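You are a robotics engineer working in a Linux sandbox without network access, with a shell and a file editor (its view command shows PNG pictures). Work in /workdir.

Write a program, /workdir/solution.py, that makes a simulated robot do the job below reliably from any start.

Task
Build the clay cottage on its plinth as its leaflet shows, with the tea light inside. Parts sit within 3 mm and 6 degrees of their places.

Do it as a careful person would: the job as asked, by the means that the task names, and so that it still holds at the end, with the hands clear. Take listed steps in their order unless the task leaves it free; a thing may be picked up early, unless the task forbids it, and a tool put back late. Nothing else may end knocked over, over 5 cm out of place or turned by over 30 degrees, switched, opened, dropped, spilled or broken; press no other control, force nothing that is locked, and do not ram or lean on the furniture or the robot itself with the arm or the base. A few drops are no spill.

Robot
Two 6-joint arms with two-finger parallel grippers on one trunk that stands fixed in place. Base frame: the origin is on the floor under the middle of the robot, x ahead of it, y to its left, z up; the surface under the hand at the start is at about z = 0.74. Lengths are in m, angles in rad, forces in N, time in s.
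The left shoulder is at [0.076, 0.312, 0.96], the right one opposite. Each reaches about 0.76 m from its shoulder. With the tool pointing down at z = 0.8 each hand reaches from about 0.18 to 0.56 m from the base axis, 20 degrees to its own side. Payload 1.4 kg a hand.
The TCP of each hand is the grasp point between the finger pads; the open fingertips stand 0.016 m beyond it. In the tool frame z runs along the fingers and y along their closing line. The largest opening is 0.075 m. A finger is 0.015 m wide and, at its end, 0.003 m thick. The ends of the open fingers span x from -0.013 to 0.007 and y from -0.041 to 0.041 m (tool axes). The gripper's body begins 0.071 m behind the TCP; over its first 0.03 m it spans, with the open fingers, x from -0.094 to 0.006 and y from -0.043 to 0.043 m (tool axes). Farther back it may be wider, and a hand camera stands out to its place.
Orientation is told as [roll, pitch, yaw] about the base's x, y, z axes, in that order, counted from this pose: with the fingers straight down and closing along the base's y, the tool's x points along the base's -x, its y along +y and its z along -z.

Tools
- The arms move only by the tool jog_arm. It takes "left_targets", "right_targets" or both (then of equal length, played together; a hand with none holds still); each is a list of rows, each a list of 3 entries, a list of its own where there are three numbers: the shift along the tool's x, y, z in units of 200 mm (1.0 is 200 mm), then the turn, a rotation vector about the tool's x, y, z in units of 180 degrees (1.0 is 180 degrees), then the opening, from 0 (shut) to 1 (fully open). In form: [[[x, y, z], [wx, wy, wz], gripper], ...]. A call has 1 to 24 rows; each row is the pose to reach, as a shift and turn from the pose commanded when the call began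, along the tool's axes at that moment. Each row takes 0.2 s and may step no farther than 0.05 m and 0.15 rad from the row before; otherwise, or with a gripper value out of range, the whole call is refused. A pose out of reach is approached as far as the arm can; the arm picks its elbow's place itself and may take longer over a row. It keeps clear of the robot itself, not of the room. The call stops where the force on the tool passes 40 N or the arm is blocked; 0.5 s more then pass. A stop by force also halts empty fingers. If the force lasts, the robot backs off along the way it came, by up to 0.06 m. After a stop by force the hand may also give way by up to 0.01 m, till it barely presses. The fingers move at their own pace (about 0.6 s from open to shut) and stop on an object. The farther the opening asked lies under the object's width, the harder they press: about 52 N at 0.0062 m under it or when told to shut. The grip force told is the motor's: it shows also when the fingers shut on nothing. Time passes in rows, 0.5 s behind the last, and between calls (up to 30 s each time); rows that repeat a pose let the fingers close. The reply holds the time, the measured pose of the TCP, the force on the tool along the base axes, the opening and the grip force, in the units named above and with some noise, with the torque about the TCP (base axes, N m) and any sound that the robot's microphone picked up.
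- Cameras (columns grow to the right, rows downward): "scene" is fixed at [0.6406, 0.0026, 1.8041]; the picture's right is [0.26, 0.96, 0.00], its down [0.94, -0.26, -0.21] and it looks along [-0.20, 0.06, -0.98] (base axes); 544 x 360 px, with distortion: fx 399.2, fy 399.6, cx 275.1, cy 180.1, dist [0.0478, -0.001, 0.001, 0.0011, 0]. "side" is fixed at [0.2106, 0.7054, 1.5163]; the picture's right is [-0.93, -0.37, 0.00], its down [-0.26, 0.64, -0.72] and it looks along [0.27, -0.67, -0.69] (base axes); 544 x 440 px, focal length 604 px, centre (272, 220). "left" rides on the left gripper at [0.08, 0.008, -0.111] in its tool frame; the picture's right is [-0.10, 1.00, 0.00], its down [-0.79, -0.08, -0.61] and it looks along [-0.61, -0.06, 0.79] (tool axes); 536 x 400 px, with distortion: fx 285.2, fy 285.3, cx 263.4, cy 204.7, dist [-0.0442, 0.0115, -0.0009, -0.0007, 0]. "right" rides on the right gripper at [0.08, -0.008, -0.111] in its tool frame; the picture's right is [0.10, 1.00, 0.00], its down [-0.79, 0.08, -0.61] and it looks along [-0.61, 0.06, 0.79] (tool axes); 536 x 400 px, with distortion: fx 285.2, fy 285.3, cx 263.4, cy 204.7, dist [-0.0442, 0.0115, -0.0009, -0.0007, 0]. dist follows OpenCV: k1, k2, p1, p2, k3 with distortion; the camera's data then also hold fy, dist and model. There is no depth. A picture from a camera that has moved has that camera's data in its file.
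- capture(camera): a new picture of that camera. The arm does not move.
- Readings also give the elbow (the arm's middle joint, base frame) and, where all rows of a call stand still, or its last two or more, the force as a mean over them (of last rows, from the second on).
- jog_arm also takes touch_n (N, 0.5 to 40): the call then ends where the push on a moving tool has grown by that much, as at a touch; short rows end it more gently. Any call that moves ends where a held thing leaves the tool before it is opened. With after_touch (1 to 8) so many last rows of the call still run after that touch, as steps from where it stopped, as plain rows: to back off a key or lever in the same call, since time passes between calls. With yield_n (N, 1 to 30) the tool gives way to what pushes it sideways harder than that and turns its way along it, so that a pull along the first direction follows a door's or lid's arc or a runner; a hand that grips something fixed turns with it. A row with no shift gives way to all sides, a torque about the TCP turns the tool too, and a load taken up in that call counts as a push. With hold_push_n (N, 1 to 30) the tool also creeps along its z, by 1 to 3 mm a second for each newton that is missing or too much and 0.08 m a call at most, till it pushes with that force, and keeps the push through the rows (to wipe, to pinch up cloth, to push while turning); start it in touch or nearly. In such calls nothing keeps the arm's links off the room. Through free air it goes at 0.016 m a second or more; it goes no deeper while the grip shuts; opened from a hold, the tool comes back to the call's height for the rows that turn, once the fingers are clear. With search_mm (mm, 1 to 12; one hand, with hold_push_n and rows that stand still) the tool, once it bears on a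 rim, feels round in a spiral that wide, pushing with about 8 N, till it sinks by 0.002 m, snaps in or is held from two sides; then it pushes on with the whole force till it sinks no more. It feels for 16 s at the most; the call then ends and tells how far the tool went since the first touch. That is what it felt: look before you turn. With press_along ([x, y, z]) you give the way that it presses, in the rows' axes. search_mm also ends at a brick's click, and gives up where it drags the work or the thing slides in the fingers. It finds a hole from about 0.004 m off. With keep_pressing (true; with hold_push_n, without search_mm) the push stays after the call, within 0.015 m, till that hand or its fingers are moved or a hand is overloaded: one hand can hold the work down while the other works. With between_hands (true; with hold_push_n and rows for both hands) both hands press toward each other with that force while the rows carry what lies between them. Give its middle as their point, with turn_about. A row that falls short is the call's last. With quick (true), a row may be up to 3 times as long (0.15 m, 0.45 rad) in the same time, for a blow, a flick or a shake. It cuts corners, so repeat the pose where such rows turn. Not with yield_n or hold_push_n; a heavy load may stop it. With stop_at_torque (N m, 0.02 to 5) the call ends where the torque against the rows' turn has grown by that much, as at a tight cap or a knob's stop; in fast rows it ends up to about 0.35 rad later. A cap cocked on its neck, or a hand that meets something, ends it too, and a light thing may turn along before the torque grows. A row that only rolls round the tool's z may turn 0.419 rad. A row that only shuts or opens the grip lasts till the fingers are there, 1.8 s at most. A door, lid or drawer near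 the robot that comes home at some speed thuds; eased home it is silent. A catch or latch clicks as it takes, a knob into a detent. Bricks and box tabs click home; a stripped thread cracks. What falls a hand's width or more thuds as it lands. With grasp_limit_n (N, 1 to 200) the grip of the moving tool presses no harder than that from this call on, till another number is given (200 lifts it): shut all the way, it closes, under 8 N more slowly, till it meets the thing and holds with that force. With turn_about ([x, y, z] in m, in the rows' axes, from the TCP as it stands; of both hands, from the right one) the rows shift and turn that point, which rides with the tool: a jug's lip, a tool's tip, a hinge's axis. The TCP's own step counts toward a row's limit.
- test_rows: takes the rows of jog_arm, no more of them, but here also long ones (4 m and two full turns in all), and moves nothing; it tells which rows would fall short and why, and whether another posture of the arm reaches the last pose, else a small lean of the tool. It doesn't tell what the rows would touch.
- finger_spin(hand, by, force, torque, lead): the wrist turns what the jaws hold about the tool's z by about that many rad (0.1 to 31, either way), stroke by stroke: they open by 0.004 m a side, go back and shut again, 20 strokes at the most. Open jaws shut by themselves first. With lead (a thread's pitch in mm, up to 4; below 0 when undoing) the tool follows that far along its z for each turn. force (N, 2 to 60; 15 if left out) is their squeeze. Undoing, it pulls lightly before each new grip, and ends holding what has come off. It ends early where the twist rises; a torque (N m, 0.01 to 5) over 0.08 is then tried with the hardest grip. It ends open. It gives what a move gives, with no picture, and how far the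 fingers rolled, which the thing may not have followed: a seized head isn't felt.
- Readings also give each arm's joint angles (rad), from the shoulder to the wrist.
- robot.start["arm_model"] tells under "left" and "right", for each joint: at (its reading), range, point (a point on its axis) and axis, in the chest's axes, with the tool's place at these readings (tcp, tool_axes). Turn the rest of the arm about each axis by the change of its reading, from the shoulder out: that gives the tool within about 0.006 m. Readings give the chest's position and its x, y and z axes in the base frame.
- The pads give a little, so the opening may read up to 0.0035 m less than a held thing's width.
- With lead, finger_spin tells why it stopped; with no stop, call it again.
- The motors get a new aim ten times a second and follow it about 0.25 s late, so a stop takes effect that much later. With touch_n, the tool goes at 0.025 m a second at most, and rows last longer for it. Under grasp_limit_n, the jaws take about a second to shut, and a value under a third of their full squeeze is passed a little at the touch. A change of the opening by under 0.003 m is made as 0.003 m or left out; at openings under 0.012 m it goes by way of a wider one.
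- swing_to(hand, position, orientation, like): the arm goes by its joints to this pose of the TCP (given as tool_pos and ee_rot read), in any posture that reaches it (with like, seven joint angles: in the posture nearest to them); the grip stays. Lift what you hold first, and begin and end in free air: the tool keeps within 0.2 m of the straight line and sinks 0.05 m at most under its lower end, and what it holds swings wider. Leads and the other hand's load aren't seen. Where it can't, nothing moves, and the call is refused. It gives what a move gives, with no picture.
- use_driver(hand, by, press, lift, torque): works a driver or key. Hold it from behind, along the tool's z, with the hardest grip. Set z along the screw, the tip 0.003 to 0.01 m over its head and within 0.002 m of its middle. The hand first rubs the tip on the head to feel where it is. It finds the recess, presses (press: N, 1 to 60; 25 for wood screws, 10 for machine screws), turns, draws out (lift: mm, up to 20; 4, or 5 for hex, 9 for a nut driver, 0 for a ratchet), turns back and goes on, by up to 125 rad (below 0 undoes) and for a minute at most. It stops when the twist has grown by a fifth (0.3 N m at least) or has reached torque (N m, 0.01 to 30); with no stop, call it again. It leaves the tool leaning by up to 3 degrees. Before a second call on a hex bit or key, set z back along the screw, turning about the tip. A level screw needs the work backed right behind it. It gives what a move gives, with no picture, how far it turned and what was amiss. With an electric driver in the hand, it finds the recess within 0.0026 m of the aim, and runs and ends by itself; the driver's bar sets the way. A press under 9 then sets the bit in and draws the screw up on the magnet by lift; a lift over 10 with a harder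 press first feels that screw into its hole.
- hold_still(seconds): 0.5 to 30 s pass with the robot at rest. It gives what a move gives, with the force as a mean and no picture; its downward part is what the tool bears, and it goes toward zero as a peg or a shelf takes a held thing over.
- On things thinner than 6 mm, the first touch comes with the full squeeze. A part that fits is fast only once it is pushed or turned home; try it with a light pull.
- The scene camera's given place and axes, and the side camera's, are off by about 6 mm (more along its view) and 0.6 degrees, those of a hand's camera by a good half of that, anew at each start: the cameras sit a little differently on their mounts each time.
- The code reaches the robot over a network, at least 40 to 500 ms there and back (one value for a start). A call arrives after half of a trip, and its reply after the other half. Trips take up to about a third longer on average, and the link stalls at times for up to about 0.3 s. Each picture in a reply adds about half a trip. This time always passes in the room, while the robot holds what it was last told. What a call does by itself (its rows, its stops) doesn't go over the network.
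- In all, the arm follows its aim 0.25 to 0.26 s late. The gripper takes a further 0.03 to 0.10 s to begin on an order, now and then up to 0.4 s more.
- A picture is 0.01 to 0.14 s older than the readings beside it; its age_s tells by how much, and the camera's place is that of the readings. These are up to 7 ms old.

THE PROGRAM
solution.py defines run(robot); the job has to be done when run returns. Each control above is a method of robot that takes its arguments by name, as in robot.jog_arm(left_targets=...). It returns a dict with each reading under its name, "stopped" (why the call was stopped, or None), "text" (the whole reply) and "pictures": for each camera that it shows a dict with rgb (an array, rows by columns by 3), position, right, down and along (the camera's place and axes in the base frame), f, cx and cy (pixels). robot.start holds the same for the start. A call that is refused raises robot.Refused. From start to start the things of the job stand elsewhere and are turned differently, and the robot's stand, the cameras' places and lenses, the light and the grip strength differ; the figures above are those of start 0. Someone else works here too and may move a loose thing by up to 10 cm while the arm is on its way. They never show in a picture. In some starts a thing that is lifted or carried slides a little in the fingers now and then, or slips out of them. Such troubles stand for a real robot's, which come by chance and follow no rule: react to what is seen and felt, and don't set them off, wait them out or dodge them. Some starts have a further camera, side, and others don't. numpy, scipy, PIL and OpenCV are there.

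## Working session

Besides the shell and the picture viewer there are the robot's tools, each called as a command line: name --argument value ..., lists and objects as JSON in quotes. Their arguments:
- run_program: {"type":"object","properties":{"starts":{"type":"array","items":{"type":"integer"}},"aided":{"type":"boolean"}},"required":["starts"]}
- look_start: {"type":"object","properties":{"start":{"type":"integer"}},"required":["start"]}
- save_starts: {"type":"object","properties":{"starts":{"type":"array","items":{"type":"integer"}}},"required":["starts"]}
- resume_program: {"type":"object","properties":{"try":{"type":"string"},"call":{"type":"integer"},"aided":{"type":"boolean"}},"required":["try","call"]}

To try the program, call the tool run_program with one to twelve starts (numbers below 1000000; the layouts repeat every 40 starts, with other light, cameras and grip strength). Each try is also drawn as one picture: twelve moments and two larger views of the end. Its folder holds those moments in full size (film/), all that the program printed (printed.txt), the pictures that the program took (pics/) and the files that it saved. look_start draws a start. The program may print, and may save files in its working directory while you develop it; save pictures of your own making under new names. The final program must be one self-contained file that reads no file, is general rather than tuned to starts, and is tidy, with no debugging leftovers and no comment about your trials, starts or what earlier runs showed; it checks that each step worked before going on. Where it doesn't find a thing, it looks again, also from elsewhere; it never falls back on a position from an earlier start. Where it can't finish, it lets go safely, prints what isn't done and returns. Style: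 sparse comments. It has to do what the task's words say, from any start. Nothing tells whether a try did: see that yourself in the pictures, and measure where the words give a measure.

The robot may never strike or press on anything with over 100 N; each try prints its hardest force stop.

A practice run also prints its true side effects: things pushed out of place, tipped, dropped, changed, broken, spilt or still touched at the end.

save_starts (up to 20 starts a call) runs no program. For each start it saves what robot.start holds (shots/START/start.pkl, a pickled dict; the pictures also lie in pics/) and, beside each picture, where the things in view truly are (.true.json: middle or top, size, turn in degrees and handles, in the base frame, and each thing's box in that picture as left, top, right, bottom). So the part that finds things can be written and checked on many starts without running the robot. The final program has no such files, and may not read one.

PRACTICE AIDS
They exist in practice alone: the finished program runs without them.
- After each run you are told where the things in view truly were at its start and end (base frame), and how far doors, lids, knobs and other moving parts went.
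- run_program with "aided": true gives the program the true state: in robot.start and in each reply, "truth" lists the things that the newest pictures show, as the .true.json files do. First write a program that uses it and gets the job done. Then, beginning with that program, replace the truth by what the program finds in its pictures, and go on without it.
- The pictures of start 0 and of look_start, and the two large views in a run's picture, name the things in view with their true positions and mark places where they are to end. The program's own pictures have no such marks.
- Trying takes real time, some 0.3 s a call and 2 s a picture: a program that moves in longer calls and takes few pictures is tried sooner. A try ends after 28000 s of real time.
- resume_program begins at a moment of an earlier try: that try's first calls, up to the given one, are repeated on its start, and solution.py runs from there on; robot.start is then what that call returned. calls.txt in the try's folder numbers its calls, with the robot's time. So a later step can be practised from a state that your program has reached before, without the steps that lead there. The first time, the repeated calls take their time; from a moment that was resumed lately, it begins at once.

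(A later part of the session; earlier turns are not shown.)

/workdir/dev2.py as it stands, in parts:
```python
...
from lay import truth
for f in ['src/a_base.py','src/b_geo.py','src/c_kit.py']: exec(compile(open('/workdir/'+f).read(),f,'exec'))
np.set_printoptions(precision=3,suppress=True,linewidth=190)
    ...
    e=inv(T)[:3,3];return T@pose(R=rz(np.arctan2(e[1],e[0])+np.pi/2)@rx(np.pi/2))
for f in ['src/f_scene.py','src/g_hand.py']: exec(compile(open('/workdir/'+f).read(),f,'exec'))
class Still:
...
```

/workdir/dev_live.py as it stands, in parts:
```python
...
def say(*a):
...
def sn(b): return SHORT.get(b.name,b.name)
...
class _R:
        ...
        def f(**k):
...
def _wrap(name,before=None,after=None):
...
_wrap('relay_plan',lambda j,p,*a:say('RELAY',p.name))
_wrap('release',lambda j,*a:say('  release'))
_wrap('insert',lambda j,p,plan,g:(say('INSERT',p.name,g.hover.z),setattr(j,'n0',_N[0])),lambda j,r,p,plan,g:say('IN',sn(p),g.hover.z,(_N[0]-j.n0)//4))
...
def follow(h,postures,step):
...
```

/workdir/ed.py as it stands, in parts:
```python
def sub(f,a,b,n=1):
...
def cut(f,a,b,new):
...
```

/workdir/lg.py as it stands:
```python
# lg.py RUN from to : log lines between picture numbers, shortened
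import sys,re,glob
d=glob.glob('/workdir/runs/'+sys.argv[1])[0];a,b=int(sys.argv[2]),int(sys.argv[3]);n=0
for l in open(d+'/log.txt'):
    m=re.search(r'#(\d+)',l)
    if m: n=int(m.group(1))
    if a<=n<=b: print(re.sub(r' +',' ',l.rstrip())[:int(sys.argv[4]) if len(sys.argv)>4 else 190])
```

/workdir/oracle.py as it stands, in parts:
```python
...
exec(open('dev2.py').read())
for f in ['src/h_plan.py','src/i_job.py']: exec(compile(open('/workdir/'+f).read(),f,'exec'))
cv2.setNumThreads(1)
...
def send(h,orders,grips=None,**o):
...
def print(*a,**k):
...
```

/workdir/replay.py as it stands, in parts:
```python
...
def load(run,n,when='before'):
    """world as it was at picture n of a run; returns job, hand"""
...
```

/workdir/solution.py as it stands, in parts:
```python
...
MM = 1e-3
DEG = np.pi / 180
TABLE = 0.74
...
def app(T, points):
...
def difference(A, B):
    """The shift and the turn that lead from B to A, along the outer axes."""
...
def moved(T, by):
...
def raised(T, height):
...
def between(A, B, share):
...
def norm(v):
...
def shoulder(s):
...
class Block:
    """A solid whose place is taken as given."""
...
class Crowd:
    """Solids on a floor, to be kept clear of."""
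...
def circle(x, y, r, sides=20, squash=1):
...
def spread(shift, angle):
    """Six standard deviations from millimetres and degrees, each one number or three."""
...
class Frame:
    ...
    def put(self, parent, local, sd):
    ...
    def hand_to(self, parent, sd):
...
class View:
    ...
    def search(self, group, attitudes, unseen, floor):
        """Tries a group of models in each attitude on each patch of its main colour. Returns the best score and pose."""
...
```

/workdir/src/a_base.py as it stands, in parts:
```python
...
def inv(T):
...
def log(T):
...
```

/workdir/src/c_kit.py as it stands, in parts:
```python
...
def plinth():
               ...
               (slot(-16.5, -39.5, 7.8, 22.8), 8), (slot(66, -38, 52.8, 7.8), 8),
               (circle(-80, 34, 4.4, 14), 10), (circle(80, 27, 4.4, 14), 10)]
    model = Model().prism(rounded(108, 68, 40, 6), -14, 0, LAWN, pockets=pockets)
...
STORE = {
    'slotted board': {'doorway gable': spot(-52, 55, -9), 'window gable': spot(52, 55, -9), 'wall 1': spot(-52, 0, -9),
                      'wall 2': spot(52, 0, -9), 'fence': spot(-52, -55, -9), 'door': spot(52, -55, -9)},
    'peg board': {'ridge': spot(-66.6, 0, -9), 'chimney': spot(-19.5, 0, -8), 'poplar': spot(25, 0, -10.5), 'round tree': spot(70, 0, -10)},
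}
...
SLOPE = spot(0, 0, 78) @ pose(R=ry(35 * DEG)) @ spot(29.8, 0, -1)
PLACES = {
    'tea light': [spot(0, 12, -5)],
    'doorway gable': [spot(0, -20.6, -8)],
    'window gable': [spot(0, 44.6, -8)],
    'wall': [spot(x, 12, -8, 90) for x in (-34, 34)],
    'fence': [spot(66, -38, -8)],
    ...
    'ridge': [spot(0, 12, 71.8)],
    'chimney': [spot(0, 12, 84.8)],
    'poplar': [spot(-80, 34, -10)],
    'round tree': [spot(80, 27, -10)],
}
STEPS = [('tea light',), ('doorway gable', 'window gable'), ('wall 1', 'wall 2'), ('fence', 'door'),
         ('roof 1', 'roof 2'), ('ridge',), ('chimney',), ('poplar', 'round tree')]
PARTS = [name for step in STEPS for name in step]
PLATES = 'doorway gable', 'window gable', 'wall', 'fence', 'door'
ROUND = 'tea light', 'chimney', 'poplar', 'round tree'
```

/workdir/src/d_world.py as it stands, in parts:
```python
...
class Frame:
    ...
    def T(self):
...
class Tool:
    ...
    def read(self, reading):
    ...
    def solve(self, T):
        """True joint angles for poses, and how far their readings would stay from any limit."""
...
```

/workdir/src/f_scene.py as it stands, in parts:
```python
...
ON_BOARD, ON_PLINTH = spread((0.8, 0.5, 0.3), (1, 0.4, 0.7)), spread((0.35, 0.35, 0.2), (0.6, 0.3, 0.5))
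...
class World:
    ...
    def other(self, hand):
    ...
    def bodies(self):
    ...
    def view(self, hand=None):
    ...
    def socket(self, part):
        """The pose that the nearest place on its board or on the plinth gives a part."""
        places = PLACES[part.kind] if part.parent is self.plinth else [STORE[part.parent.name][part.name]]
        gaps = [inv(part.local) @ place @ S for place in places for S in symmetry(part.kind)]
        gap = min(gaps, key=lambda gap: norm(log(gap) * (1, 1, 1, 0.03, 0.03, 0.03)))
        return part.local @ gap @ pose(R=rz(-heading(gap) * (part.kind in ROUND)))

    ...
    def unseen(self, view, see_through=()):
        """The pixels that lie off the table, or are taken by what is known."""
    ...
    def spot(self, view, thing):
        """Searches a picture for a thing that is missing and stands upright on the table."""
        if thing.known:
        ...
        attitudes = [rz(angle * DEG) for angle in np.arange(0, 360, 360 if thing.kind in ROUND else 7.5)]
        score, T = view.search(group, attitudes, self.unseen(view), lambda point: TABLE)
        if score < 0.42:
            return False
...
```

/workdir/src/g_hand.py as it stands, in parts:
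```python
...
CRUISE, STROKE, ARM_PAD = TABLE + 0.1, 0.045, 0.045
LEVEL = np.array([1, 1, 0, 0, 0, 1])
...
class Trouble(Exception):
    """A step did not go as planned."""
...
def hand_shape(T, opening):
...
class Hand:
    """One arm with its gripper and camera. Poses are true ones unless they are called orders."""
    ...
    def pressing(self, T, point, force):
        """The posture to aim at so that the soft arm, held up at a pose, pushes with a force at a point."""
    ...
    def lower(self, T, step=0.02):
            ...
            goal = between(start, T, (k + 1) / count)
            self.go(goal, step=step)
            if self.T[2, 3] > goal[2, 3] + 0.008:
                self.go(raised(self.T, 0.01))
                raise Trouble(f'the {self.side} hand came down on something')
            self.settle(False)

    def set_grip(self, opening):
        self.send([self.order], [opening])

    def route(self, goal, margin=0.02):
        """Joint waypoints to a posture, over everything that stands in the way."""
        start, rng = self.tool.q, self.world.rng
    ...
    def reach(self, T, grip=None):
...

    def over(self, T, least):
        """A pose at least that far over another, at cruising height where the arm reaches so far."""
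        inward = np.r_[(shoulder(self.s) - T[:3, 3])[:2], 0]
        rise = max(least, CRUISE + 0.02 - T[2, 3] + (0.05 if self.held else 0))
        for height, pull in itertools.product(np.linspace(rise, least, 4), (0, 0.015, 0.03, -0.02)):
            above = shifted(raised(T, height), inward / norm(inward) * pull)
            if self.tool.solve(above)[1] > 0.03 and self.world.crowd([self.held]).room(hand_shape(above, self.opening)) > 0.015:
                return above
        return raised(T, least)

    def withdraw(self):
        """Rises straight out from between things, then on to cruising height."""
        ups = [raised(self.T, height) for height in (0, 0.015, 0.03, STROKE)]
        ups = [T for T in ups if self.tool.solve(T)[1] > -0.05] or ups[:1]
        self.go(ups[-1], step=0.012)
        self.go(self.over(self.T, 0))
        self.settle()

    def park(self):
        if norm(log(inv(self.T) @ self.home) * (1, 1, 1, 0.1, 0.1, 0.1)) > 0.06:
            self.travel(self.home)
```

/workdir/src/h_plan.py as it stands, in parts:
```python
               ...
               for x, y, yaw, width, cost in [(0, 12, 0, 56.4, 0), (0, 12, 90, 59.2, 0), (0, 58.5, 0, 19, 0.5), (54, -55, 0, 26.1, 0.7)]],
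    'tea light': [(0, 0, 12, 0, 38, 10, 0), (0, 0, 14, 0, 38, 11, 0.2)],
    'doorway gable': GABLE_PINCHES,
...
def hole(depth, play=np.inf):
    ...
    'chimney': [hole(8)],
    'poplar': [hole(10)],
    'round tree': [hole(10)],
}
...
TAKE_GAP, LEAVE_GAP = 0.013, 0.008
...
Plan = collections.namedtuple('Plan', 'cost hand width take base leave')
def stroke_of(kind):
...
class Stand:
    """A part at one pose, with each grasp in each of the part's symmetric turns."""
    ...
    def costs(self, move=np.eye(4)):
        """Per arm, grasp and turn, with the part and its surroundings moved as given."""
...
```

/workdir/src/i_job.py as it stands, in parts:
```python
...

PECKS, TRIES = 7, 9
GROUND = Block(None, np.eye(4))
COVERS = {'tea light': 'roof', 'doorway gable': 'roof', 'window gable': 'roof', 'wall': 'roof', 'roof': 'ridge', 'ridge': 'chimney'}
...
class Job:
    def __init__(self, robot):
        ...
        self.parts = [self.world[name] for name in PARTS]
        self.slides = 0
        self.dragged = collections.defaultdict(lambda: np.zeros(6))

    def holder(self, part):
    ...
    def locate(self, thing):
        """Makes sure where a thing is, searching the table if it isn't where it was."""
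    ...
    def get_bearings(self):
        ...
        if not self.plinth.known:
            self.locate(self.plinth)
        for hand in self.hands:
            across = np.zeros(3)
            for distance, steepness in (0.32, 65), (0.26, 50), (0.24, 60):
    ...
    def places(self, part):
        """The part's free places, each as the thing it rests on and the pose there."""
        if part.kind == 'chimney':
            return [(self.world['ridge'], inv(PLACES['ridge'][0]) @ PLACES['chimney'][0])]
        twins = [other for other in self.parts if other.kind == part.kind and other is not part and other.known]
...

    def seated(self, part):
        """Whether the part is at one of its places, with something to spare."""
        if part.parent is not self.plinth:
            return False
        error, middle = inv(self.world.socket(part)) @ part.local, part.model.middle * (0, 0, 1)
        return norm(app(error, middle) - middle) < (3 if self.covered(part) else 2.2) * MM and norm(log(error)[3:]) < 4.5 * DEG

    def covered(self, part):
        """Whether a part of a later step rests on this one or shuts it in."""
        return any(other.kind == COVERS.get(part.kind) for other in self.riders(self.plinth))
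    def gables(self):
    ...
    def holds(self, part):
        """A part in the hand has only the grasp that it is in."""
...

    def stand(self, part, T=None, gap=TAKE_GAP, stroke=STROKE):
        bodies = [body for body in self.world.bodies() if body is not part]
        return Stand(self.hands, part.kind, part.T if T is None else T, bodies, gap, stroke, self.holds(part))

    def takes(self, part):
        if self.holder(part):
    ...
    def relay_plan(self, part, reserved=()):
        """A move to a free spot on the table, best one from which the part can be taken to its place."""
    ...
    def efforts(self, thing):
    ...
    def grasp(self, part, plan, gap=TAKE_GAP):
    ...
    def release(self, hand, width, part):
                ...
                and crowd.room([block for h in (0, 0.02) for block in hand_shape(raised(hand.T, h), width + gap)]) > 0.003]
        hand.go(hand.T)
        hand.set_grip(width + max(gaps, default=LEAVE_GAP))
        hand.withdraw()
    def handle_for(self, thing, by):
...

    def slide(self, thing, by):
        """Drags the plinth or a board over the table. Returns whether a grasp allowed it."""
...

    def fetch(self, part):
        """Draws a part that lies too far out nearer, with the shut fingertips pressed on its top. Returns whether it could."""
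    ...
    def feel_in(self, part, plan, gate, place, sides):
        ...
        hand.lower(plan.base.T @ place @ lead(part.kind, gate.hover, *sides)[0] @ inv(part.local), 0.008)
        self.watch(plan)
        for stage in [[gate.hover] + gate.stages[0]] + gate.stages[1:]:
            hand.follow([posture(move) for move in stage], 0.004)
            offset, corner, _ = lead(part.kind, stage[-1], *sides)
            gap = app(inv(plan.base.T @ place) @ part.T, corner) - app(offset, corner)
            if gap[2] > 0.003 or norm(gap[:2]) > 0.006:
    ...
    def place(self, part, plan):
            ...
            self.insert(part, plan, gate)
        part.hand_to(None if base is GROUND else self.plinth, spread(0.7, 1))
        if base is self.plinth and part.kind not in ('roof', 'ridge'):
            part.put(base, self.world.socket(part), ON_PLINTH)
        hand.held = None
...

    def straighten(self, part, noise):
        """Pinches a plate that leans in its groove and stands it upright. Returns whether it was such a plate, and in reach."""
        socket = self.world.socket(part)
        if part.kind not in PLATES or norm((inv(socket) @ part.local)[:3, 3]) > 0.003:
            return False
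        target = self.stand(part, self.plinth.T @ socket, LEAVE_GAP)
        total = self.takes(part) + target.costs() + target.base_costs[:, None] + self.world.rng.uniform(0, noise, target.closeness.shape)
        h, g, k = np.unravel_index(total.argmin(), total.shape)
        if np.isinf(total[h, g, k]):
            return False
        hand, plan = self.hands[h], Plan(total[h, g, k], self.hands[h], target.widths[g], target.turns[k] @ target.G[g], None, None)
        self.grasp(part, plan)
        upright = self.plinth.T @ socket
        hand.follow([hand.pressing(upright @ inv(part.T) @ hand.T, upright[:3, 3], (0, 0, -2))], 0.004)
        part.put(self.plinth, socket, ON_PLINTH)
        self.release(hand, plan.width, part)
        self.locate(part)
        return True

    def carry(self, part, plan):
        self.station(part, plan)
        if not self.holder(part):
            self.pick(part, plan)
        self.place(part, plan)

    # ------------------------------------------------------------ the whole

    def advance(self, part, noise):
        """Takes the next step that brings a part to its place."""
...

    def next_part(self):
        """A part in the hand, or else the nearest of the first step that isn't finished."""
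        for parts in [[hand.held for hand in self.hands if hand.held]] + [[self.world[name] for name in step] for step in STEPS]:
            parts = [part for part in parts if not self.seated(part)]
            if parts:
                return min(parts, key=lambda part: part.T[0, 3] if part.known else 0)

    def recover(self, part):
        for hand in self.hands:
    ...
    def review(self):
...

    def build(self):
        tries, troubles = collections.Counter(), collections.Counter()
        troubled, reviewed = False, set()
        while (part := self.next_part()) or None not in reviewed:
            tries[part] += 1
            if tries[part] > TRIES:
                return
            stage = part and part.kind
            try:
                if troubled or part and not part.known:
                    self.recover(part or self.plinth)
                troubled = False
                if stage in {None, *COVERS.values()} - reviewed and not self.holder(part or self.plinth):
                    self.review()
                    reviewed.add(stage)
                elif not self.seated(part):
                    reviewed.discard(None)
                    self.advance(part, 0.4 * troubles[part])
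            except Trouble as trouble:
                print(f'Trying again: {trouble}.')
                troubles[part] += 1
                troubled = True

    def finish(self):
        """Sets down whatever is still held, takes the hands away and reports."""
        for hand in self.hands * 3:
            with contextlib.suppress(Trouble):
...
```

View /tmp/a.png

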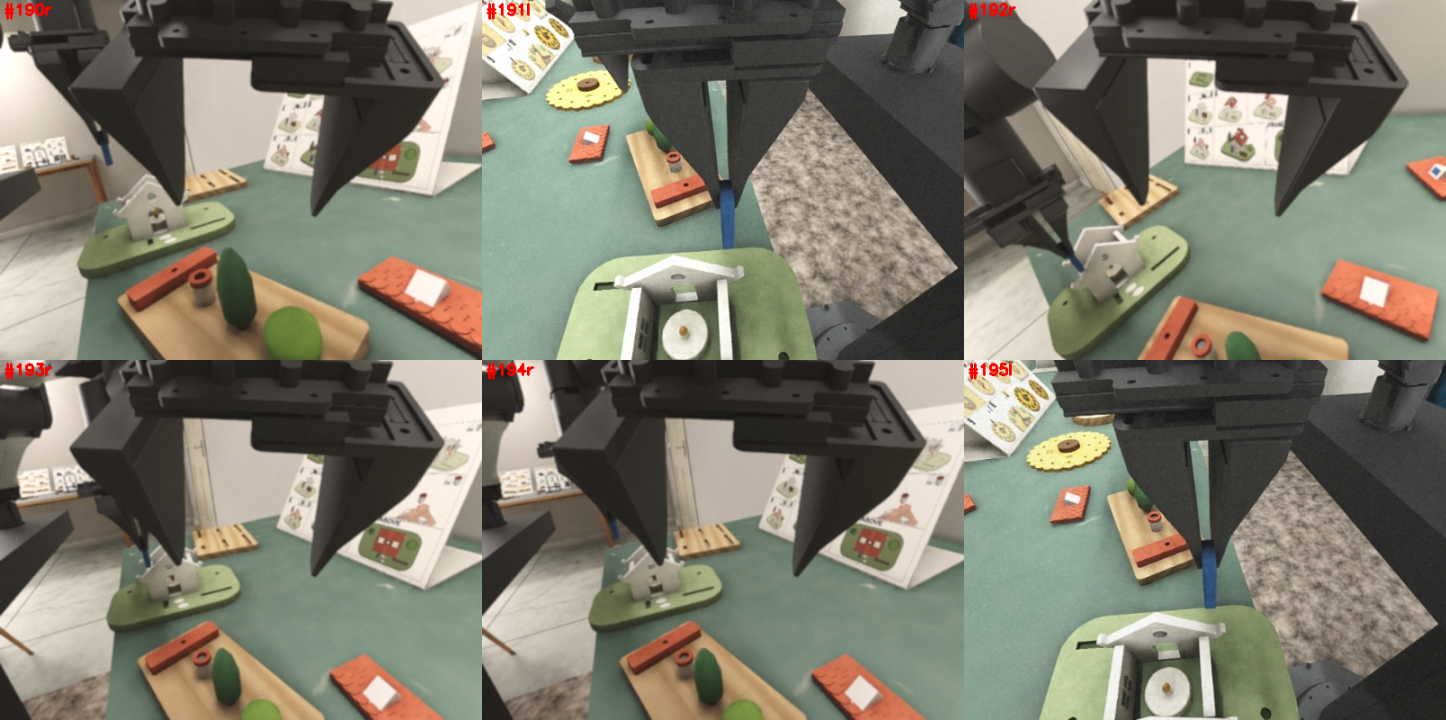

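```bash
cd /workdir && python lg.py 022_start7 172 178 200; echo; python lg.py 022_start5 44 49 200; cat > /tmp/q.py <<'E'
exec(open('/workdir/replay.py').read())
for run,n,name in ('022_start7',174,'fence'),('022_start5',46,'window gable'):
    j,h,e=load(run,n,'after');w=j.world;d=w[name]
    print(h.side,(h.T[:3,3]*1e3).round(),(d.T[:3,3]*1e3).round(),h.tool.q.round(2),h.tool.solve(h.T)[1])
E
python /tmp/q.py; ls runs/022_start7; grep -n "" runs/022_start7/calls.txt | sed -n 1,3p
```

```text
 754 #172 L PL:372/0.91/1.00 fen:308/0.95/0.99
 754 DONE fence [106.9 88.7 -6.5 -0.7 0.2 -22.1] False
 789 #173 L PL:526/0.93/1.00 fen:223/0.84/0.98
 789 GRASP fence right cost 0.6 pitch 0 [436. 46. 739.] take [-11. 0. 31.]
 804 #174 R to[-2.9 2.9 -86.8 0.3 0.0 -0.1] lag[-0.7 3.5 -0.1] PL:406/0.98/1.00 fen:273/0.85/1.00
 807 TROUBLE in grasp the right hand came down on something
 826 LOCATE plinth True
 835 #175 L PL:333/0.87/1.00
 835 found plinth [361. -64. 753.] 164
 835 LOCATE fence True
 838 #176 L PL:349/0.99/1.00 fen:277/0.84/1.00
 838 found fence [436. 46. 738.] -38
 869 #177 L PL:543/0.92/1.00 fen:220/0.85/1.00
 869 GRASP fence right cost 0.8 pitch 1 [436. 46. 739.] take [-11. 0. 31.]
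 880 #178 R to[-1.2 2.9 -93.1 0.6 0.2 -0.2] lag[-0.4 0.8 1.5] PL:417/0.95/1.00 fen:299/0.94/1.00

 306 #44 R PL:868/0.95/1.00 SB:200/0.95/1.00 gW:248/0.86/0.95
 306 GRASP window gable left cost 0.6 pitch 30 [562. 148. 745.] take [ 0. 0. 68.]
 314 #45 L to[-24.4 -2.6 -40.7 -2.1 0.2 1.0] lag[-0.5 -1.8 3.5] PL:778/0.94/1.00 SB:133/0.90/1.00 gW:248/0.88/1.00 MOVED gW[0.7 -1.9 0.2 -1.7 -0.2 -0.2]
 315 #46 L to[-27.2 6.1 -43.4 0.4 -0.8 0.7] lag[-4. -1.2 -6.5] PL:789/0.95/1.00 SB:118/0.97/1.00 gW:150/0.90/1.00 MOVED gW[0.6 1.7 -0.0 1.7 0.4 0.5]
 318 TROUBLE in grasp the left hand came down on something
 336 LOCATE plinth True
 342 #47 R PL:703/0.95/1.00
 342 found plinth [398. -5. 753.] -53
 342 LOCATE window gable True
 355 #48 L PL:183/0.97/1.00 SB:102/0.94/1.00 gW:357/0.89/0.99
 355 found window gable [562. 148. 746.] -92
 374 #49 R PL:880/0.98/1.00 SB:258/0.95/1.00
 374 GRASP window gable left cost 0.7 pitch 30 [562. 148. 745.] take [ 0. 0. 68.]
right [426.  55. 857.] [436.  46. 739.] [ 0.85  1.15  0.55  1.47  1.57 -1.62] 0.054655950147385335
left [567. 144. 865.] [562. 147. 745.] [ 0.21  1.17  0.47  1.39  1.05 -1.37] -0.0344708492795075
calls.txt
film
film.png
log.pkl
log.txt
pics
printed.txt
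solution.py
1:1 3.7 s jog_arm
2:2 8.8 s jog_arm
3:3 8.9 s capture
```

```bash
cd /workdir && cat > /tmp/q.py <<'E'
exec(open('/workdir/replay.py').read())
np.set_printoptions(precision=2,suppress=True,linewidth=200)
j,h,e=load('022_start6',65,'after');w=j.world;p=w['wall 2']
for g in j.gables(): print(g.name,log(inv(w.socket(g))@g.local)*[1e3,1e3,1e3,57,57,57])
for base,place in j.places(p):
    s=j.stand(p,base.T@place,LEAVE_GAP,stroke_of('wall'));c=s.costs()
    print(c.min((1,2)),np.isfinite(c).sum(),np.isfinite(s.closeness).sum(),(~np.isnan(s.closeness)).sum())
    for g,k in np.argwhere(~np.isnan(s.closeness))[:400]:
        if np.isfinite(s.closeness[g,k]): print(g,k,s.G[g][:3,3]*1e3,np.arcsin(-s.tools[g,k][2,0])*57.3,s.closeness[g,k])
print(j.efforts(w.plinth)(w.plinth.T),[h.tool.errors[0] for h in w.hands])
j,h,e=load('022_start6',16,'after');w=j.world
print(j.efforts(w.plinth)(w.plinth.T),w.plinth.T)
E
python /tmp/q.py
```

```text
doorway gable [-0.28 -0.24  0.02 -0.53  0.06 -0.06]
window gable [-0.77 -0.25  0.08 -0.62  0.47  0.07]
[inf inf] 0 0 54
[inf inf] 0 0 47
[0.   2.14 2.15 0.52 2.41 2.8  2.8  1.12 0.64 0.83 0.48] [array([ 0.05,  0.  , -0.01, -0.04, -0.  ,  0.01]), array([-0.04,  0.01,  0.01,  0.06,  0.03, -0.04])]
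[0.   0.19 0.14 0.16 2.21 2.21 0.52 2.4  2.8  2.8  1.1  0.65 0.82 0.49] [[ 0.04  1.    0.01  0.43]
 [-1.    0.04 -0.    0.04]
 [-0.   -0.01  1.    0.75]
 [ 0.    0.    0.    1.  ]]
```

```bash
cd /workdir && grep -l "slipped" runs/*/log.txt; grep -h "slipped" runs/*/log.txt | head; grep -h "END real" runs/015*/log.txt | cut -c1-40; for s in 5 7 9; do echo == $s; grep -A4 "FEEL rid\|FEEL r[12]" runs/022_start$s/log.txt | grep "FEEL\|DONE" | cut -c1-200;  grep "final r[oi]\|final chi" runs/022_start$s/log.txt | tail -4; done
```

```text
runs/015_start11/log.txt
1250 TROUBLE in advance the roof slipped out of the fingers
 463 END real 902 cpu 163 ['tea light', 
1355 END real 2449 cpu 328 ['roof 1', 'r
1699 END real 3121 cpu 539 []
1506 END real 2851 cpu 391 ['roof 1', 'p
1157 END real 2335 cpu 329 ['window gabl
 470 END real 911 cpu 135 ['tea light', 
1415 END real 2732 cpu 412 []
 566 END real 1158 cpu 205 ['doorway gab
3147 END real 5386 cpu 1018 ['fence', 'r
 537 END real 1126 cpu 190 ['doorway gab
 543 END real 1010 cpu 140 ['doorway gab
 401 END real 922 cpu 158 ['tea light', 
== 5
 925   FEEL r1 (1, 1) (-4.6 0.5 5.0 t-0.6 l0.3) (-4.0 -0.4 0.0 t0.3 l0.2) seen (-5.8 0.3 -0.1 t1.3 l0.1) pl 0.0
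 980   FEEL r2 (1, 1) (-5.7 1.8 6.8 t-0.0 l-0.0) (-0.8 -0.4 -0.1 t0.1 l0.2) seen (-0.9 0.6 0.2 t0.0 l0.2) pl 0.0
1112   FEEL rid (1, 1) (1.9 -0.3 10.9 t-0.1 l0.1) (0.3 -0.6 2.8 t0.1 l0.2) (-0.1 0.5 -0.2 t0.1 l0.0) seen (0.6 0.5 -0.1 t0.0 l-0.1) pl 0.6
1174   final roof 2 [-0.0 2.0 -0.3 0.2 1.1 0.3]
1174   final ridge [0.6 2.0 -0.3 0.3 -0.2 -0.0]
1174   final chimney [237.5 -133.1 -92.9 0.6 -0.2 -3.1]
1174   final round tree [247.4 -153.1 -0.4 0.1 -0.1 -3.1]
== 7
 992   FEEL r2 (1, 1) (-3.3 1.0 5.2 t0.1 l0.2) (-1.4 -1.0 -0.8 t0.2 l0.1) seen (-2.7 1.6 0.1 t-0.2 l0.1) pl 0.0
1000   FEEL r2 (1, 1) (-6.4 1.7 6.2 t-0.0 l0.1) (-2.4 -0.4 -0.8 t0.3 l0.3) seen (-1.6 1.1 -0.1 t0.2 l0.1) pl 0.0
1045   FEEL r1 (1, 1) (-0.4 -0.4 6.0 t-0.0 l0.4) (-0.3 1.9 0.1 t-0.2 l-0.3) seen (-0.6 2.2 0.4 t-0.2 l-0.5) pl 0.0
1170   FEEL r1 (1, 1) (-5.6 -2.6 4.4 t-0.2 l-0.0) (-3.0 0.3 -0.4 t0.8 l0.0) seen (-3.2 -0.7 -0.3 t0.3 l0.1) pl 0.0
1279   FEEL rid (1, 1) (-0.1 1.4 12.4 t-0.1 l-0.0) (-0.3 0.0 3.0 t-0.1 l0.0) (-0.5 -0.0 -0.6 t0.2 l0.0) seen (0.2 0.3 0.9 t0.2 l-0.1) pl 0.1
1740   final roof 2 [0.4 1.2 -0.0 -0.1 0.1 -0.0]
1740   final ridge [-0.0 -0.2 -0.2 0.0 -0.0 0.2]
1740   final chimney [-0.0 -0.2 -0.2 0.1 -0.0 0.0]
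1740   final round tree [-0.0 -1.3 2.0 -1.8 -0.0 -0.2]
== 9
1056   FEEL r2 (1, 1) (-8.5 -1.8 4.9 t0.2 l-0.0) (-4.3 -2.0 1.6 t0.4 l0.4) seen (-3.9 -0.9 -0.9 t0.5 l0.2) pl 0.0
1126   FEEL r1 (1, 1) (-0.3 1.1 8.7 t-0.2 l-0.4) (2.6 5.9 0.9 t-0.5 l-1.1) seen (3.9 8.1 2.3 t-0.7 l-1.6) pl 0.0
1212   FEEL r1 (1, 1) (-3.2 0.1 4.0 t0.1 l-0.2) (-3.5 0.3 -1.2 t0.7 l-0.2) seen (-2.0 -1.8 0.2 t0.4 l-0.1) pl 0.0
1220   FEEL r1 (1, 1) (-5.2 -1.9 4.3 t0.1 l-0.2) (-3.6 -0.9 -0.6 t0.7 l-0.3) seen (-1.7 -0.3 0.2 t0.5 l-0.0) pl 0.0
1359   FEEL rid (1, 1) (0.2 1.4 12.2 t-0.2 l-0.3) (-0.7 0.8 4.9 t0.0 l-0.0) (-0.3 0.2 -0.4 t0.1 l0.1) seen (0.3 1.3 -0.0 t0.2 l-0.0) pl 0.1
1431   FEEL rid (1, 1) (0.3 -0.7 12.1 t0.2 l-0.1) (0.5 -0.5 4.0 t-0.4 l0.1) (-0.9 -0.2 -0.9 t0.2 l0.1) seen (-0.4 -0.3 -0.3 t0.1 l0.1) pl 0.0
1777   final roof 2 [-0.1 -0.8 -0.1 0.1 0.4 -0.1]
1777   final ridge [-0.4 -1.1 -0.2 0.0 -0.1 -0.0]
1777   final chimney [0.6 -0.0 -0.6 -0.5 0.7 -0.1]
1777   final round tree [-0.0 0.2 2.0 0.7 0.4 -0.2]
```

```bash
cd /workdir && python - <<'E'
import pickle
S=pickle.load(open('runs/022_start7/log.pkl','rb'))
for x in S[-3]['truth']: print(x)
E
```

```text
{'name': 'cottage plinth', 'centre': [0.364, -0.052, 0.747], 'size': [0.215, 0.136, 0.014], 'yaw': 166.0, 'tilt': 0, 'foot_top_z': [0.74, 0.754]}
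{'name': 'doorway gable', 'centre': [0.369, -0.032, 0.789], 'size': [0.105, 0.008, 0.086], 'yaw': 166.0, 'tilt': 0, 'foot_top_z': [0.746, 0.832]}
{'name': 'window gable', 'centre': [0.352, -0.095, 0.789], 'size': [0.105, 0.008, 0.086], 'yaw': -15.0, 'tilt': 0, 'foot_top_z': [0.746, 0.832]}
{'name': 'side wall', 'centre': [0.393, -0.071, 0.773], 'size': [0.056, 0.008, 0.055], 'yaw': -105.0, 'tilt': 0, 'foot_top_z': [0.746, 0.801]}
{'name': 'side wall', 'centre': [0.328, -0.054, 0.773], 'size': [0.056, 0.008, 0.055], 'yaw': -105.0, 'tilt': 0, 'foot_top_z': [0.746, 0.801]}
{'name': 'clay door', 'centre': [0.389, -0.018, 0.768], 'size': [0.022, 0.007, 0.045], 'yaw': -104.0, 'tilt': 0, 'foot_top_z': [0.746, 0.791]}
{'name': 'clay fence', 'centre': [0.309, 0.001, 0.763], 'size': [0.052, 0.007, 0.034], 'yaw': -14.0, 'tilt': 0, 'foot_top_z': [0.746, 0.78]}
{'name': 'roof half', 'centre': [0.333, -0.055, 0.822], 'size': [0.049, 0.088, 0.023], 'yaw': 165.0, 'tilt': 35, 'foot_top_z': [0.798, 0.846]}
{'name': 'roof half', 'centre': [0.389, -0.07, 0.822], 'size': [0.049, 0.088, 0.023], 'yaw': -15.0, 'tilt': 35, 'foot_top_z': [0.798, 0.846]}
{'name': 'roof ridge', 'centre': [0.36, -0.064, 0.836], 'size': [0.022, 0.088, 0.021], 'yaw': -14.0, 'tilt': 0, 'foot_top_z': [0.826, 0.847]}
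{'name': 'chimney', 'centre': [0.36, -0.064, 0.855], 'size': [0.019, 0.019, 0.032], 'yaw': -55.0, 'tilt': 0, 'foot_top_z': [0.839, 0.871]}
{'name': 'poplar tree', 'centre': [0.432, -0.105, 0.782], 'size': [0.025, 0.025, 0.072], 'yaw': 166.0, 'tilt': 0, 'foot_top_z': [0.746, 0.818]}
{'name': 'round tree', 'centre': [0.279, -0.058, 0.768], 'size': [0.033, 0.033, 0.044], 'yaw': -175.0, 'tilt': 0, 'foot_top_z': [0.746, 0.79]}
{'name': 'battery tea light', 'centre': [0.361, -0.063, 0.767], 'size': [0.038, 0.038, 0.036], 'yaw': -24.0, 'tilt': 0, 'foot_top_z': [0.749, 0.785]}
{'name': 'peg board', 'centre': [0.447, -0.295, 0.747], 'size': [0.19, 0.1, 0.015], 'yaw': -81.0, 'tilt': 0, 'foot_top_z': [0.74, 0.755]}
{'name': 'sunflower dial', 'centre': [0.539, -0.515, 0.749], 'size': [0.173, 0.173, 0.019], 'yaw': -80.0, 'tilt': 0, 'foot_top_z': [0.74, 0.759]}
```

```bash
cd /workdir && cp -r src src_old5 && cat src/a_base.py | sed -n 1,110p && sed -n 97,135p src/b_geo.py
```

```text
"""Builds the tea-light cottage on its plinth, in the order of the leaflet.

Solid models of the kit are matched to the edges in each picture. One Kalman filter holds the
places of all things together with the errors of the arms and cameras. Grasps and paths are
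planned on those models, and every part is checked by eye once it has been let go.
"""
import collections
import contextlib
import copy
import functools
import itertools
import operator

import cv2
import numpy as np
from scipy.linalg import block_diag
from scipy.ndimage import gaussian_filter1d
from scipy.spatial import ConvexHull
from scipy.spatial.transform import Rotation

MM = 1e-3
DEG = np.pi / 180
TABLE = 0.74
FULL_OPENING = 0.075
FAR = 0.04
cheapness = operator.itemgetter(0)


# ---------------------------------------------------------------- poses

def turn(vector):
    return cv2.Rodrigues(np.array(vector, float))[0]


def rx(angle):
    return turn((angle, 0, 0))


def ry(angle):
    return turn((0, angle, 0))


def rz(angle):
    return turn((0, 0, angle))


def pose(p=(0, 0, 0), R=None):
    T = np.eye(4)
    T[:3, 3] = p
    if R is not None:
        T[:3, :3] = R
    return T


def spot(x, y, z, yaw=0):
    """A pose from millimetres and degrees."""
    return pose(np.array([x, y, z]) * MM, rz(yaw * DEG))


def inv(T):
    return pose(-T[:3, :3].T @ T[:3, 3], T[:3, :3].T)


def app(T, points):
    return np.asarray(points, float) @ T[:3, :3].T + T[:3, 3]


def exp(twist):
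    return pose(twist[:3], turn(twist[3:]))


def log(T):
    return np.r_[T[:3, 3], Rotation.from_matrix(T[:3, :3]).as_rotvec()]


def difference(A, B):
    """The shift and the turn that lead from B to A, along the outer axes."""
    return log(pose(A[:3, 3] - B[:3, 3], A[:3, :3] @ B[:3, :3].T))


def moved(T, by):
    return pose(T[:3, 3] + by[:3], turn(by[3:]) @ T[:3, :3])


def adjoint(T):
    R = T[:3, :3]
    return np.block([[R, np.cross(T[:3, 3], R.T).T], [np.zeros((3, 3)), R]])


def shifted(T, by):
    T = T.copy()
    T[..., :3, 3] += by
    return T


def raised(T, height):
    return shifted(T, (0, 0, height))


def between(A, B, share):
    return A @ exp(log(inv(A) @ B) * share)


def norm(v):
    return np.linalg.norm(v, axis=-1)


def heading(T):
    return np.arctan2(T[1, 0], T[0, 0])

    def distances(self, points):
        """About how far points lie outside the solids' convex hulls."""
        found = np.full(len(points), FAR)
        near = np.all((points > self.bounds[0]) & (points < self.bounds[1]), 1)
        for planes in self.hulls if near.any() else ():
            found[near] = np.minimum(found[near], (planes[:, :3] @ points[near].T + planes[:, 3:]).max(0))
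        return found


class Block:
    """A solid whose place is taken as given."""
    known = True

    def __init__(self, model, T):
        self.model, self.T = model, T


class Crowd:
    """Solids on a floor, to be kept clear of."""

    def __init__(self, bodies, floor=TABLE):
        self.solids = [(body.model, inv(body.T)) for body in bodies if body.known]
        self.floor = floor

    def distances(self, points):
        return np.min([points[:, 2] - self.floor] + [model.distances(app(T, points)) for model, T in self.solids], 0)

    def room(self, blocks):
        room = FAR
        for block in blocks:
            points, middle = app(block.T, block.model.skin), app(block.T, block.model.middle)
            room = min(room, points[:, 2].min() - self.floor)
            for model, T in self.solids:
                at = app(T, middle)
                if norm(at - at.clip(*model.bounds)) < block.model.radius:
                    room = min(room, model.distances(app(T, points)).min() - block.model.fuzz)
        return room
```

```bash
cd /workdir && cat > /tmp/e.py <<'E'
from ed import *
K,F,G,H,I=['src/'+x for x in('c_kit.py','f_scene.py','g_hand.py','h_plan.py','i_job.py')]
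sub(K,"(circle(-80, 34, 4.4, 14), 10), (circle(80, 27, 4.4, 14), 10)]","(circle(-80, 34, 4.4, 14), 8), (circle(80, 27, 4.4, 14), 8)]")
sub(K,"[spot(-80, 34, -10)]","[spot(-80, 34, -8)]");sub(K,"[spot(80, 27, -10)]","[spot(80, 27, -8)]")
sub(H,"'poplar': [hole(10)],\n    'round tree': [hole(10)],","'poplar': [hole(8)],\n    'round tree': [hole(8)],")
sub(H,"[(0, 0, 12, 0, 38, 10, 0), (0, 0, 14, 0, 38, 11, 0.2)]","[(0, 0, 13, 0, 38, 10, 0), (0, 0, 14, 0, 38, 11, 0.2)]")

# hand
sub(G,"""            self.go(goal, step=step)
            if self.T[2, 3] > goal[2, 3] + 0.008:
""","""            self.go(goal, step=step)
            if self.T[2, 3] > goal[2, 3] + 0.008:
                self.send([self.order] * 3)
            if self.T[2, 3] > goal[2, 3] + 0.01:
""")
sub(G,"""    def set_grip(self, opening):
        self.send([self.order], [opening])
""","""    def set_grip(self, opening):
        \"\"\"Moves the fingers, with the arm at ease where it is.\"\"\"
        self.go(self.T)
        self.send([self.order], [opening])
""")
cut(G,"    def over(self, T, least):","    def withdraw(self):",'''    def over(self, T, least):
        """A pose with a clear way down to that height over another; at cruising height where the arm reaches so far."""
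        crowd, low = self.world.crowd([self.held]), raised(T, least)
        inward = np.r_[(shoulder(self.s) - T[:3, 3])[:2], 0]
        inward /= norm(inward)

        def room(at):
            return crowd.room(hand_shape(at, self.opening) + ([Block(self.held.model, at @ self.held.local)] if self.held else []))

        rise, needed = max(least, CRUISE + 0.02 - T[2, 3] + (0.05 if self.held else 0)), min(room(low) - 0.001, 0.01)
        changes = (0, 0), (0, 8), (15, 0), (0, 16), (30, 0), (0, -10), (-20, 0)
        for height, (pull, lean) in itertools.product(np.linspace(rise, least, 4), changes):
            above = moved(raised(T, height), np.r_[inward * pull * MM, np.cross((0, 0, lean * DEG), inward)])
            way = np.array([between(above, low, share) for share in np.linspace(0, 1, 7)[:-1]])
            spare = self.tool.solve(way)[1]
            if spare[0] > 0.06 and spare.min() > 0 and room(above) > 0.015 and all(room(at) > needed for at in way[1:]):
                return above
        return low

''')
sub(I,"""        hand.go(hand.T)
        hand.set_grip(width + max""","""        hand.set_grip(width + max""")

# scene
sub(F,"""        places = PLACES[part.kind] if part.parent is self.plinth else [STORE[part.parent.name][part.name]]
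""","""        places = PLACES[part.kind] if part.parent is self.plinth else [STORE[part.parent.name][part.name]]
        if part.kind == 'chimney' and part.parent is self['ridge'].parent is self.plinth:
            places = [self['ridge'].local @ ON_RIDGE]
""")
sub(K,"PLACES = {\n","ON_RIDGE = spot(0, 0, 13)\nPLACES = {\n")
sub(K,"'chimney': [spot(0, 12, 84.8)],","'chimney': [spot(0, 12, 71.8) @ ON_RIDGE],")
sub(I,"inv(PLACES['ridge'][0]) @ PLACES['chimney'][0])]","ON_RIDGE)]")
sub(F,"""        score, T = view.search(group, attitudes, self.unseen(view), lambda point: TABLE)
""","""        floors = [self[name] for name in ('plinth', *STORE) if thing.name in PARTS and thing.last_seen is not None]
        score, T = view.search(group, attitudes, self.unseen(view, floors), self.floor)
""")
sub(F,"stands upright on the table.","stands upright.")

# job
sub(I,"        self.slides = 0\n","        self.slides, self.attempts = 0, collections.Counter()\n")
cut(I,"    def seated(self, part):","    def covered(self",'''    def seated(self, part):
        """Whether the part is at one of its places, with something to spare: the less, the harder it is to do better."""
        if part.parent is not self.plinth:
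            return False
        error, middle = inv(self.world.socket(part)) @ part.local, part.model.middle * (0, 0, 1)
        allowed = min(1.9 + 0.25 * self.attempts[part] + 0.5 * self.covered(part), 3) * MM
        return norm(app(error, middle) - middle) < allowed and norm(log(error)[3:]) < 4.5 * DEG

''')
cut(I,"    def stand(self, part, T=None","    def takes(self",'''    def around(self, part):
        """The other bodies, with those that are seated taken as standing just right."""
        return [Block(body.model, self.plinth.T @ self.world.socket(body)) if body in self.parts and self.seated(body) else body
                for body in self.world.bodies() if body is not part]

    def stand(self, part, T=None, gap=TAKE_GAP, stroke=STROKE):
        return Stand(self.hands, part.kind, part.T if T is None else T, self.around(part), gap, stroke, self.holds(part))

''')
sub(I,"""        bodies = [body for body in self.world.bodies() if body is not part]
        stand = functools""","""        bodies = self.around(part)
        stand = functools""")
cut(I,"    def slide(self, thing, by):","    def fetch(self",'''    def drag(self, hand, thing, by):
        """Moves a held thing over the table in short steps, each with the force that it has shown to need."""
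        start, in_hand, weights = thing.T, inv(hand.T) @ thing.T, np.array([1, 1, 0, 0, 0, 0.08])
        length, done, force = norm(by * weights), 0, 2.5
        for _ in range(12 + int(length / 0.01)):
            share = min(done + 0.012 / length, 1)
            aim = moved(start, by * share)
            hand.follow([hand.pressing(aim @ inv(in_hand), aim[:3, 3], force * by[:3] / length - (0, 0, 1.5))], 0.008)
            felt = difference(hand.T @ in_hand, start) * LEVEL
            thing.put(None, moved(start, felt), spread((3, 3, 0.5), (0.1, 0.1, 3)))
            done = (felt * weights) @ (by * weights) / length ** 2
            if (1 - done) * length < 0.005:
                return
            force = np.clip(force + 120 * (share - done) * length, 0, 10)

    def slide(self, thing, by):
        """Drags the plinth or a board over the table. Returns whether a grasp allowed it."""
        if not (hold := self.handle_for(thing, by)):
            return False
        plan, handle, gap = hold
        self.world.other(plan.hand).park()
        self.grasp(handle, plan, gap)
        before = thing.T
        try:
            self.drag(plan.hand, thing, by)
        finally:
            self.dragged[thing] += difference(thing.T, before) * LEVEL
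            self.release(plan.hand, plan.width, handle)
        felt = thing.T
        self.locate(thing)
        self.dragged[thing] += difference(thing.T, felt) * LEVEL
        return True

''')
sub(I,"""        self.watch(plan)
        for gate in gates:
""","""        self.watch(plan)
        if Crowd(self.around(part)).room(hand_shape(base.T @ plan.leave @ inv(part.local), hand.opening)) < -0.001:
            raise Trouble(f'the {part.kind} sits badly in the fingers')
        for gate in gates:
""")
sub(I,"""        part.hand_to(None if base is GROUND else self.plinth, spread(0.7, 1))
""","""        part.hand_to(None if base is GROUND else self.plinth, spread(0.7, 1))
        self.attempts[part] += base is not GROUND
""")
sub(I,"if base is self.plinth and part.kind not in ('roof', 'ridge'):\n            part.put(base, self.world.socket(part), ON_PLINTH)",
      "if base is not GROUND and part.kind not in ('roof', 'ridge'):\n            part.put(self.plinth, self.world.socket(part), ON_PLINTH)")
cut(I,"    def straighten(self, part, noise):","    def carry(self",'''    def straighten(self, part, noise):
        """Pinches a part that leans or has slid in its place and sets it right. Returns whether it was such a part, and in reach."""
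        socket = self.world.socket(part)
        off = (inv(socket) @ part.local)[:3, 3]
        if part.kind in ROUND or abs(off[2]) > 0.002 or norm(off) > (0.003 if part.kind in PLATES else 0.005):
            return False
        target = self.stand(part, self.plinth.T @ socket, LEAVE_GAP)
        total = self.takes(part) + target.costs() + target.base_costs[:, None] + self.world.rng.uniform(0, noise, target.closeness.shape)
        h, g, k = np.unravel_index(total.argmin(), total.shape)
        if np.isinf(total[h, g, k]):
            return False
        hand, plan = self.hands[h], Plan(total[h, g, k], self.hands[h], target.widths[g], target.turns[k] @ target.G[g], None, None)
        self.grasp(part, plan)
        right, in_hand = self.plinth.T @ socket, inv(hand.T) @ part.T
        force = np.array([0, 0, -1.5])
        for _ in range(4):
            hand.follow([hand.pressing(right @ inv(in_hand), right[:3, 3], force)], 0.004)
            short = (right - hand.T @ in_hand)[:3, 3] * (1, 1, 0)
            if part.kind in PLATES or norm(short) < 0.0008:
                break
            force += 250 * short
        part.put(self.plinth, socket, ON_PLINTH if part.kind in PLATES else spread(1, 0.7))
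        self.attempts[part] += 1
        self.release(hand, plan.width, part)
        self.locate(part)
        return True

''')
cut(I,"    def next_part(self):","    def recover(self",'''    def next_part(self):
        """Of the first step that isn't finished, the part in the hand or else the nearest."""
        for step in STEPS:
            if parts := [self.world[name] for name in step if not self.seated(self.world[name])]:
                return min(parts, key=lambda part: (not self.holder(part), part.T[0, 3] if part.known else 0))

''')
sub(I,"""        self.locate(self.plinth)
        if not self.holder(part):
""","""        for thing in self.plinth, *(gable for gable in self.gables() if not self.covered(gable)):
            self.locate(thing)
        if not self.holder(part):
""")
cut(I,"    def build(self):","    def finish(self",'''    def build(self):
        tries, troubles = collections.Counter(), collections.Counter()
        troubled, reviewed = False, set()
        while (part := self.next_part()) or None not in reviewed:
            tries[part] += not troubled
            if tries[part] + troubles[part] > TRIES:
                return
            stage, held = part and part.kind, next((hand.held for hand in self.hands if hand.held), None)
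            try:
                if troubled or part and not part.known:
                    self.recover(part or self.plinth)
                    troubled = False
                elif held and (held is not part or troubles[part] % 2 == 0):
                    self.carry(held, self.relay_plan(held))
                elif stage in {None, *COVERS.values()} - reviewed and not held:
                    self.review()
                    reviewed.add(stage)
                else:
                    reviewed.discard(None)
                    self.advance(part, 0.4 * troubles[part])
            except Trouble as trouble:
                print(f'Trying again: {trouble}.')
                troubles[part] += 1
                troubled = True

''')
sub(I,"PECKS, TRIES = 7, 9","PECKS, TRIES = 6, 18")
# dev logging
D='dev_live.py'
sub(D,"_wrap('release',lambda j,*a:say('  release'))","""_sg=Hand.set_grip;_go=Hand.go
def set_grip(h,o):
    j=_J[0];p=j.focus;T0=h.T;R=(p.T[:3,:3] if p.known else np.eye(3)).T;mid=[]
    def go(h,*a,**k): r=_go(h,*a,**k);mid.append(h.T);return r
    Hand.go=go
    try: _sg(h,o)
    finally: Hand.go=_go
    say('  SHUT' if o==0 else '  OPEN',sn(p),R@(mid[0]-T0)[:3,3]*1e3,R@(h.T-mid[0])[:3,3]*1e3)
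Hand.set_grip=set_grip
_dr=Job.drag
def drag(j,h,t,by):
    _p=Hand.pressing;tr=[];T0=t.T
    def pr(h,T,p,f): tr.append('%.0f/%.1f/z%.1f'%(norm((t.T-T0)[:2,3])*1e3,norm(f[:2]),(h.T-T)[2,3]*1e3));return _p(h,T,p,f)
    Hand.pressing=pr
    try: _dr(j,h,t,by)
    finally: Hand.pressing=_p;say('  DRAG',*tr)
Job.drag=drag""")
E
python - <<'E'
import sys;sys.path.insert(0,'/workdir')
exec(open('/tmp/e.py').read())
E
./mk.sh dev_live.py; python -c "import ast;ast.parse(open('solution.py').read())"; (timeout 570 python oracle.py '[6,28,3]' > /tmp/o1.txt 2>&1 &  timeout 570 python oracle.py '[13,14,15]' > /tmp/o2.txt 2>&1; wait); cat /tmp/o1.txt /tmp/o2.txt
```

```text
6 UNSEATED cpu 285 sim 1203 looks 286 calls 444 teat:L0.2/23 !!the tea light sits badly in the fingers. RELAY (NOWATCH) (w42,30) teat:L0.3/15 !!the tea light sits badly in the fingers. RELAY (NOWATCH) (w42,27) teat:L0.2/15 !!the tea light sits badly in the fingers. RELAY (NOWATCH) (NOWATCH) (w50,13) teat:L0.1/15 !!the tea light sits badly in the fingers. RELAY (NOWATCH) (w43,21) teat:L0.3/15 !!the tea light sits badly in the fingers. RELAY (NOWATCH) teat:L0.3/8 wine:L0.1/8 (NOWATCH) (w43,38) dooe:L0.1/8 wal2:L2.2/30 wal1:L2.1/30 (NOWATCH) (NOWATCH) (NOWATCH) door:R2.3/53 RELAY !!no grasp brings the fence to its place. RELAY !!no grasp brings the fence to its place. RELAY !!no grasp brings the fence to its place. RELAY !!no grasp brings the fence to its place. RELAY !!no grasp brings the fence to its place. RELAY !!no grasp brings the fence to its place. RELAY !!no grasp brings the fence to its place. RELAY !!no grasp brings the fence to its place. RELAY !!no grasp brings the fence to its place.
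28 UNSEATED cpu 136 sim 918 looks 230 calls 381 RELAY teat:L0.1/8 SLIDE plin [-144, 36] -24 plih:R0.2/23 teat:R0.1/8 (NOWATCH) wine:R2.9/60 SLIDE slot [-93, 8] 0 door:L1.3/8 dooe:L0.3/7>8 wal2:L2.2/30 wal1:L2.1/30 SLIDE slot [77, -7] 0 door:L1.2/8 (NOWATCH) door:L0.4/0 fene:L0.9/22>23 roo2:R0.6/23>-13 FETCH RELAY roo1:R3.4/38 !!the roof sits badly in the fingers. RELAY !!no grasp brings the roof to its place. RELAY !!no grasp brings the roof to its place. RELAY !!no grasp brings the roof to its place. RELAY !!no grasp brings the roof to its place. RELAY !!no grasp brings the roof to its place. RELAY !!no grasp brings the roof to its place. RELAY !!no grasp brings the roof to its place. RELAY !!no grasp brings the roof to its place.
13 OK cpu 141 sim 1006 looks 295 calls 430 RELAY !!no grasp brings the roof to its place. RELAY (NOWATCH) (NOWATCH) (NOWATCH) roo1:L0.1/8 SLIDE plin [-137, 1] -27 plih:R0.2/23 teat:L0.1/8 wine:L0.2/15 dooe:L0.1/7>8 wal2:L2.2/30 wal1:L2.2/30 (w42,18) door:L0.4/0 fene:L1.7/45 roo1:L1.9/8>6 roo2:R0.7/38>3 ride:R1.1/8 chiy:R0.4/7>8 roue:R0.5/-7>-8 popr:R0.2/0
14 OK cpu 153 sim 1020 looks 305 calls 429 (NOWATCH) (w42,29) teat:L0.1/8 (w42,31) wine:L0.1/8 (w43,29) dooe:L0.1/7>8 wal2:L2.2/30 wal1:L2.2/30 RELAY door:L0.2/15 (NOWATCH) (w43,29) fene:L0.4/8 door:R1.4/0 (NOWATCH) roo1:L0.6/30>-5 RELAY (NOWATCH) (w43,24) roo2:R0.1/8 (NOWATCH) roo2:R0.7/37>3 ride:R1.1/8 chiy:R0.4/7>8 (NOWATCH) popr:R0.5/15 roue:R0.6/-8
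15 OK cpu 137 sim 1099 looks 312 calls 457 SLIDE plin [-143, 13] 25 plih:R0.4/30 (NOWATCH) teat:R1.1/45 !!the tea light sits badly in the fingers. RELAY teat:L0.3/0 dooe:L0.4/15 (NOWATCH) wine:L0.7/30 wal1:L2.2/30 wal2:L2.2/30 (NOWATCH) fene:L0.6/15 door:L0.5/0 roo2:R0.7/38>3 roo1:R3.0/38>30 ride:R1.1/7>8 chiy:R0.4/7>8 popr:R0.4/8 roue:R0.4/-7>-8
```

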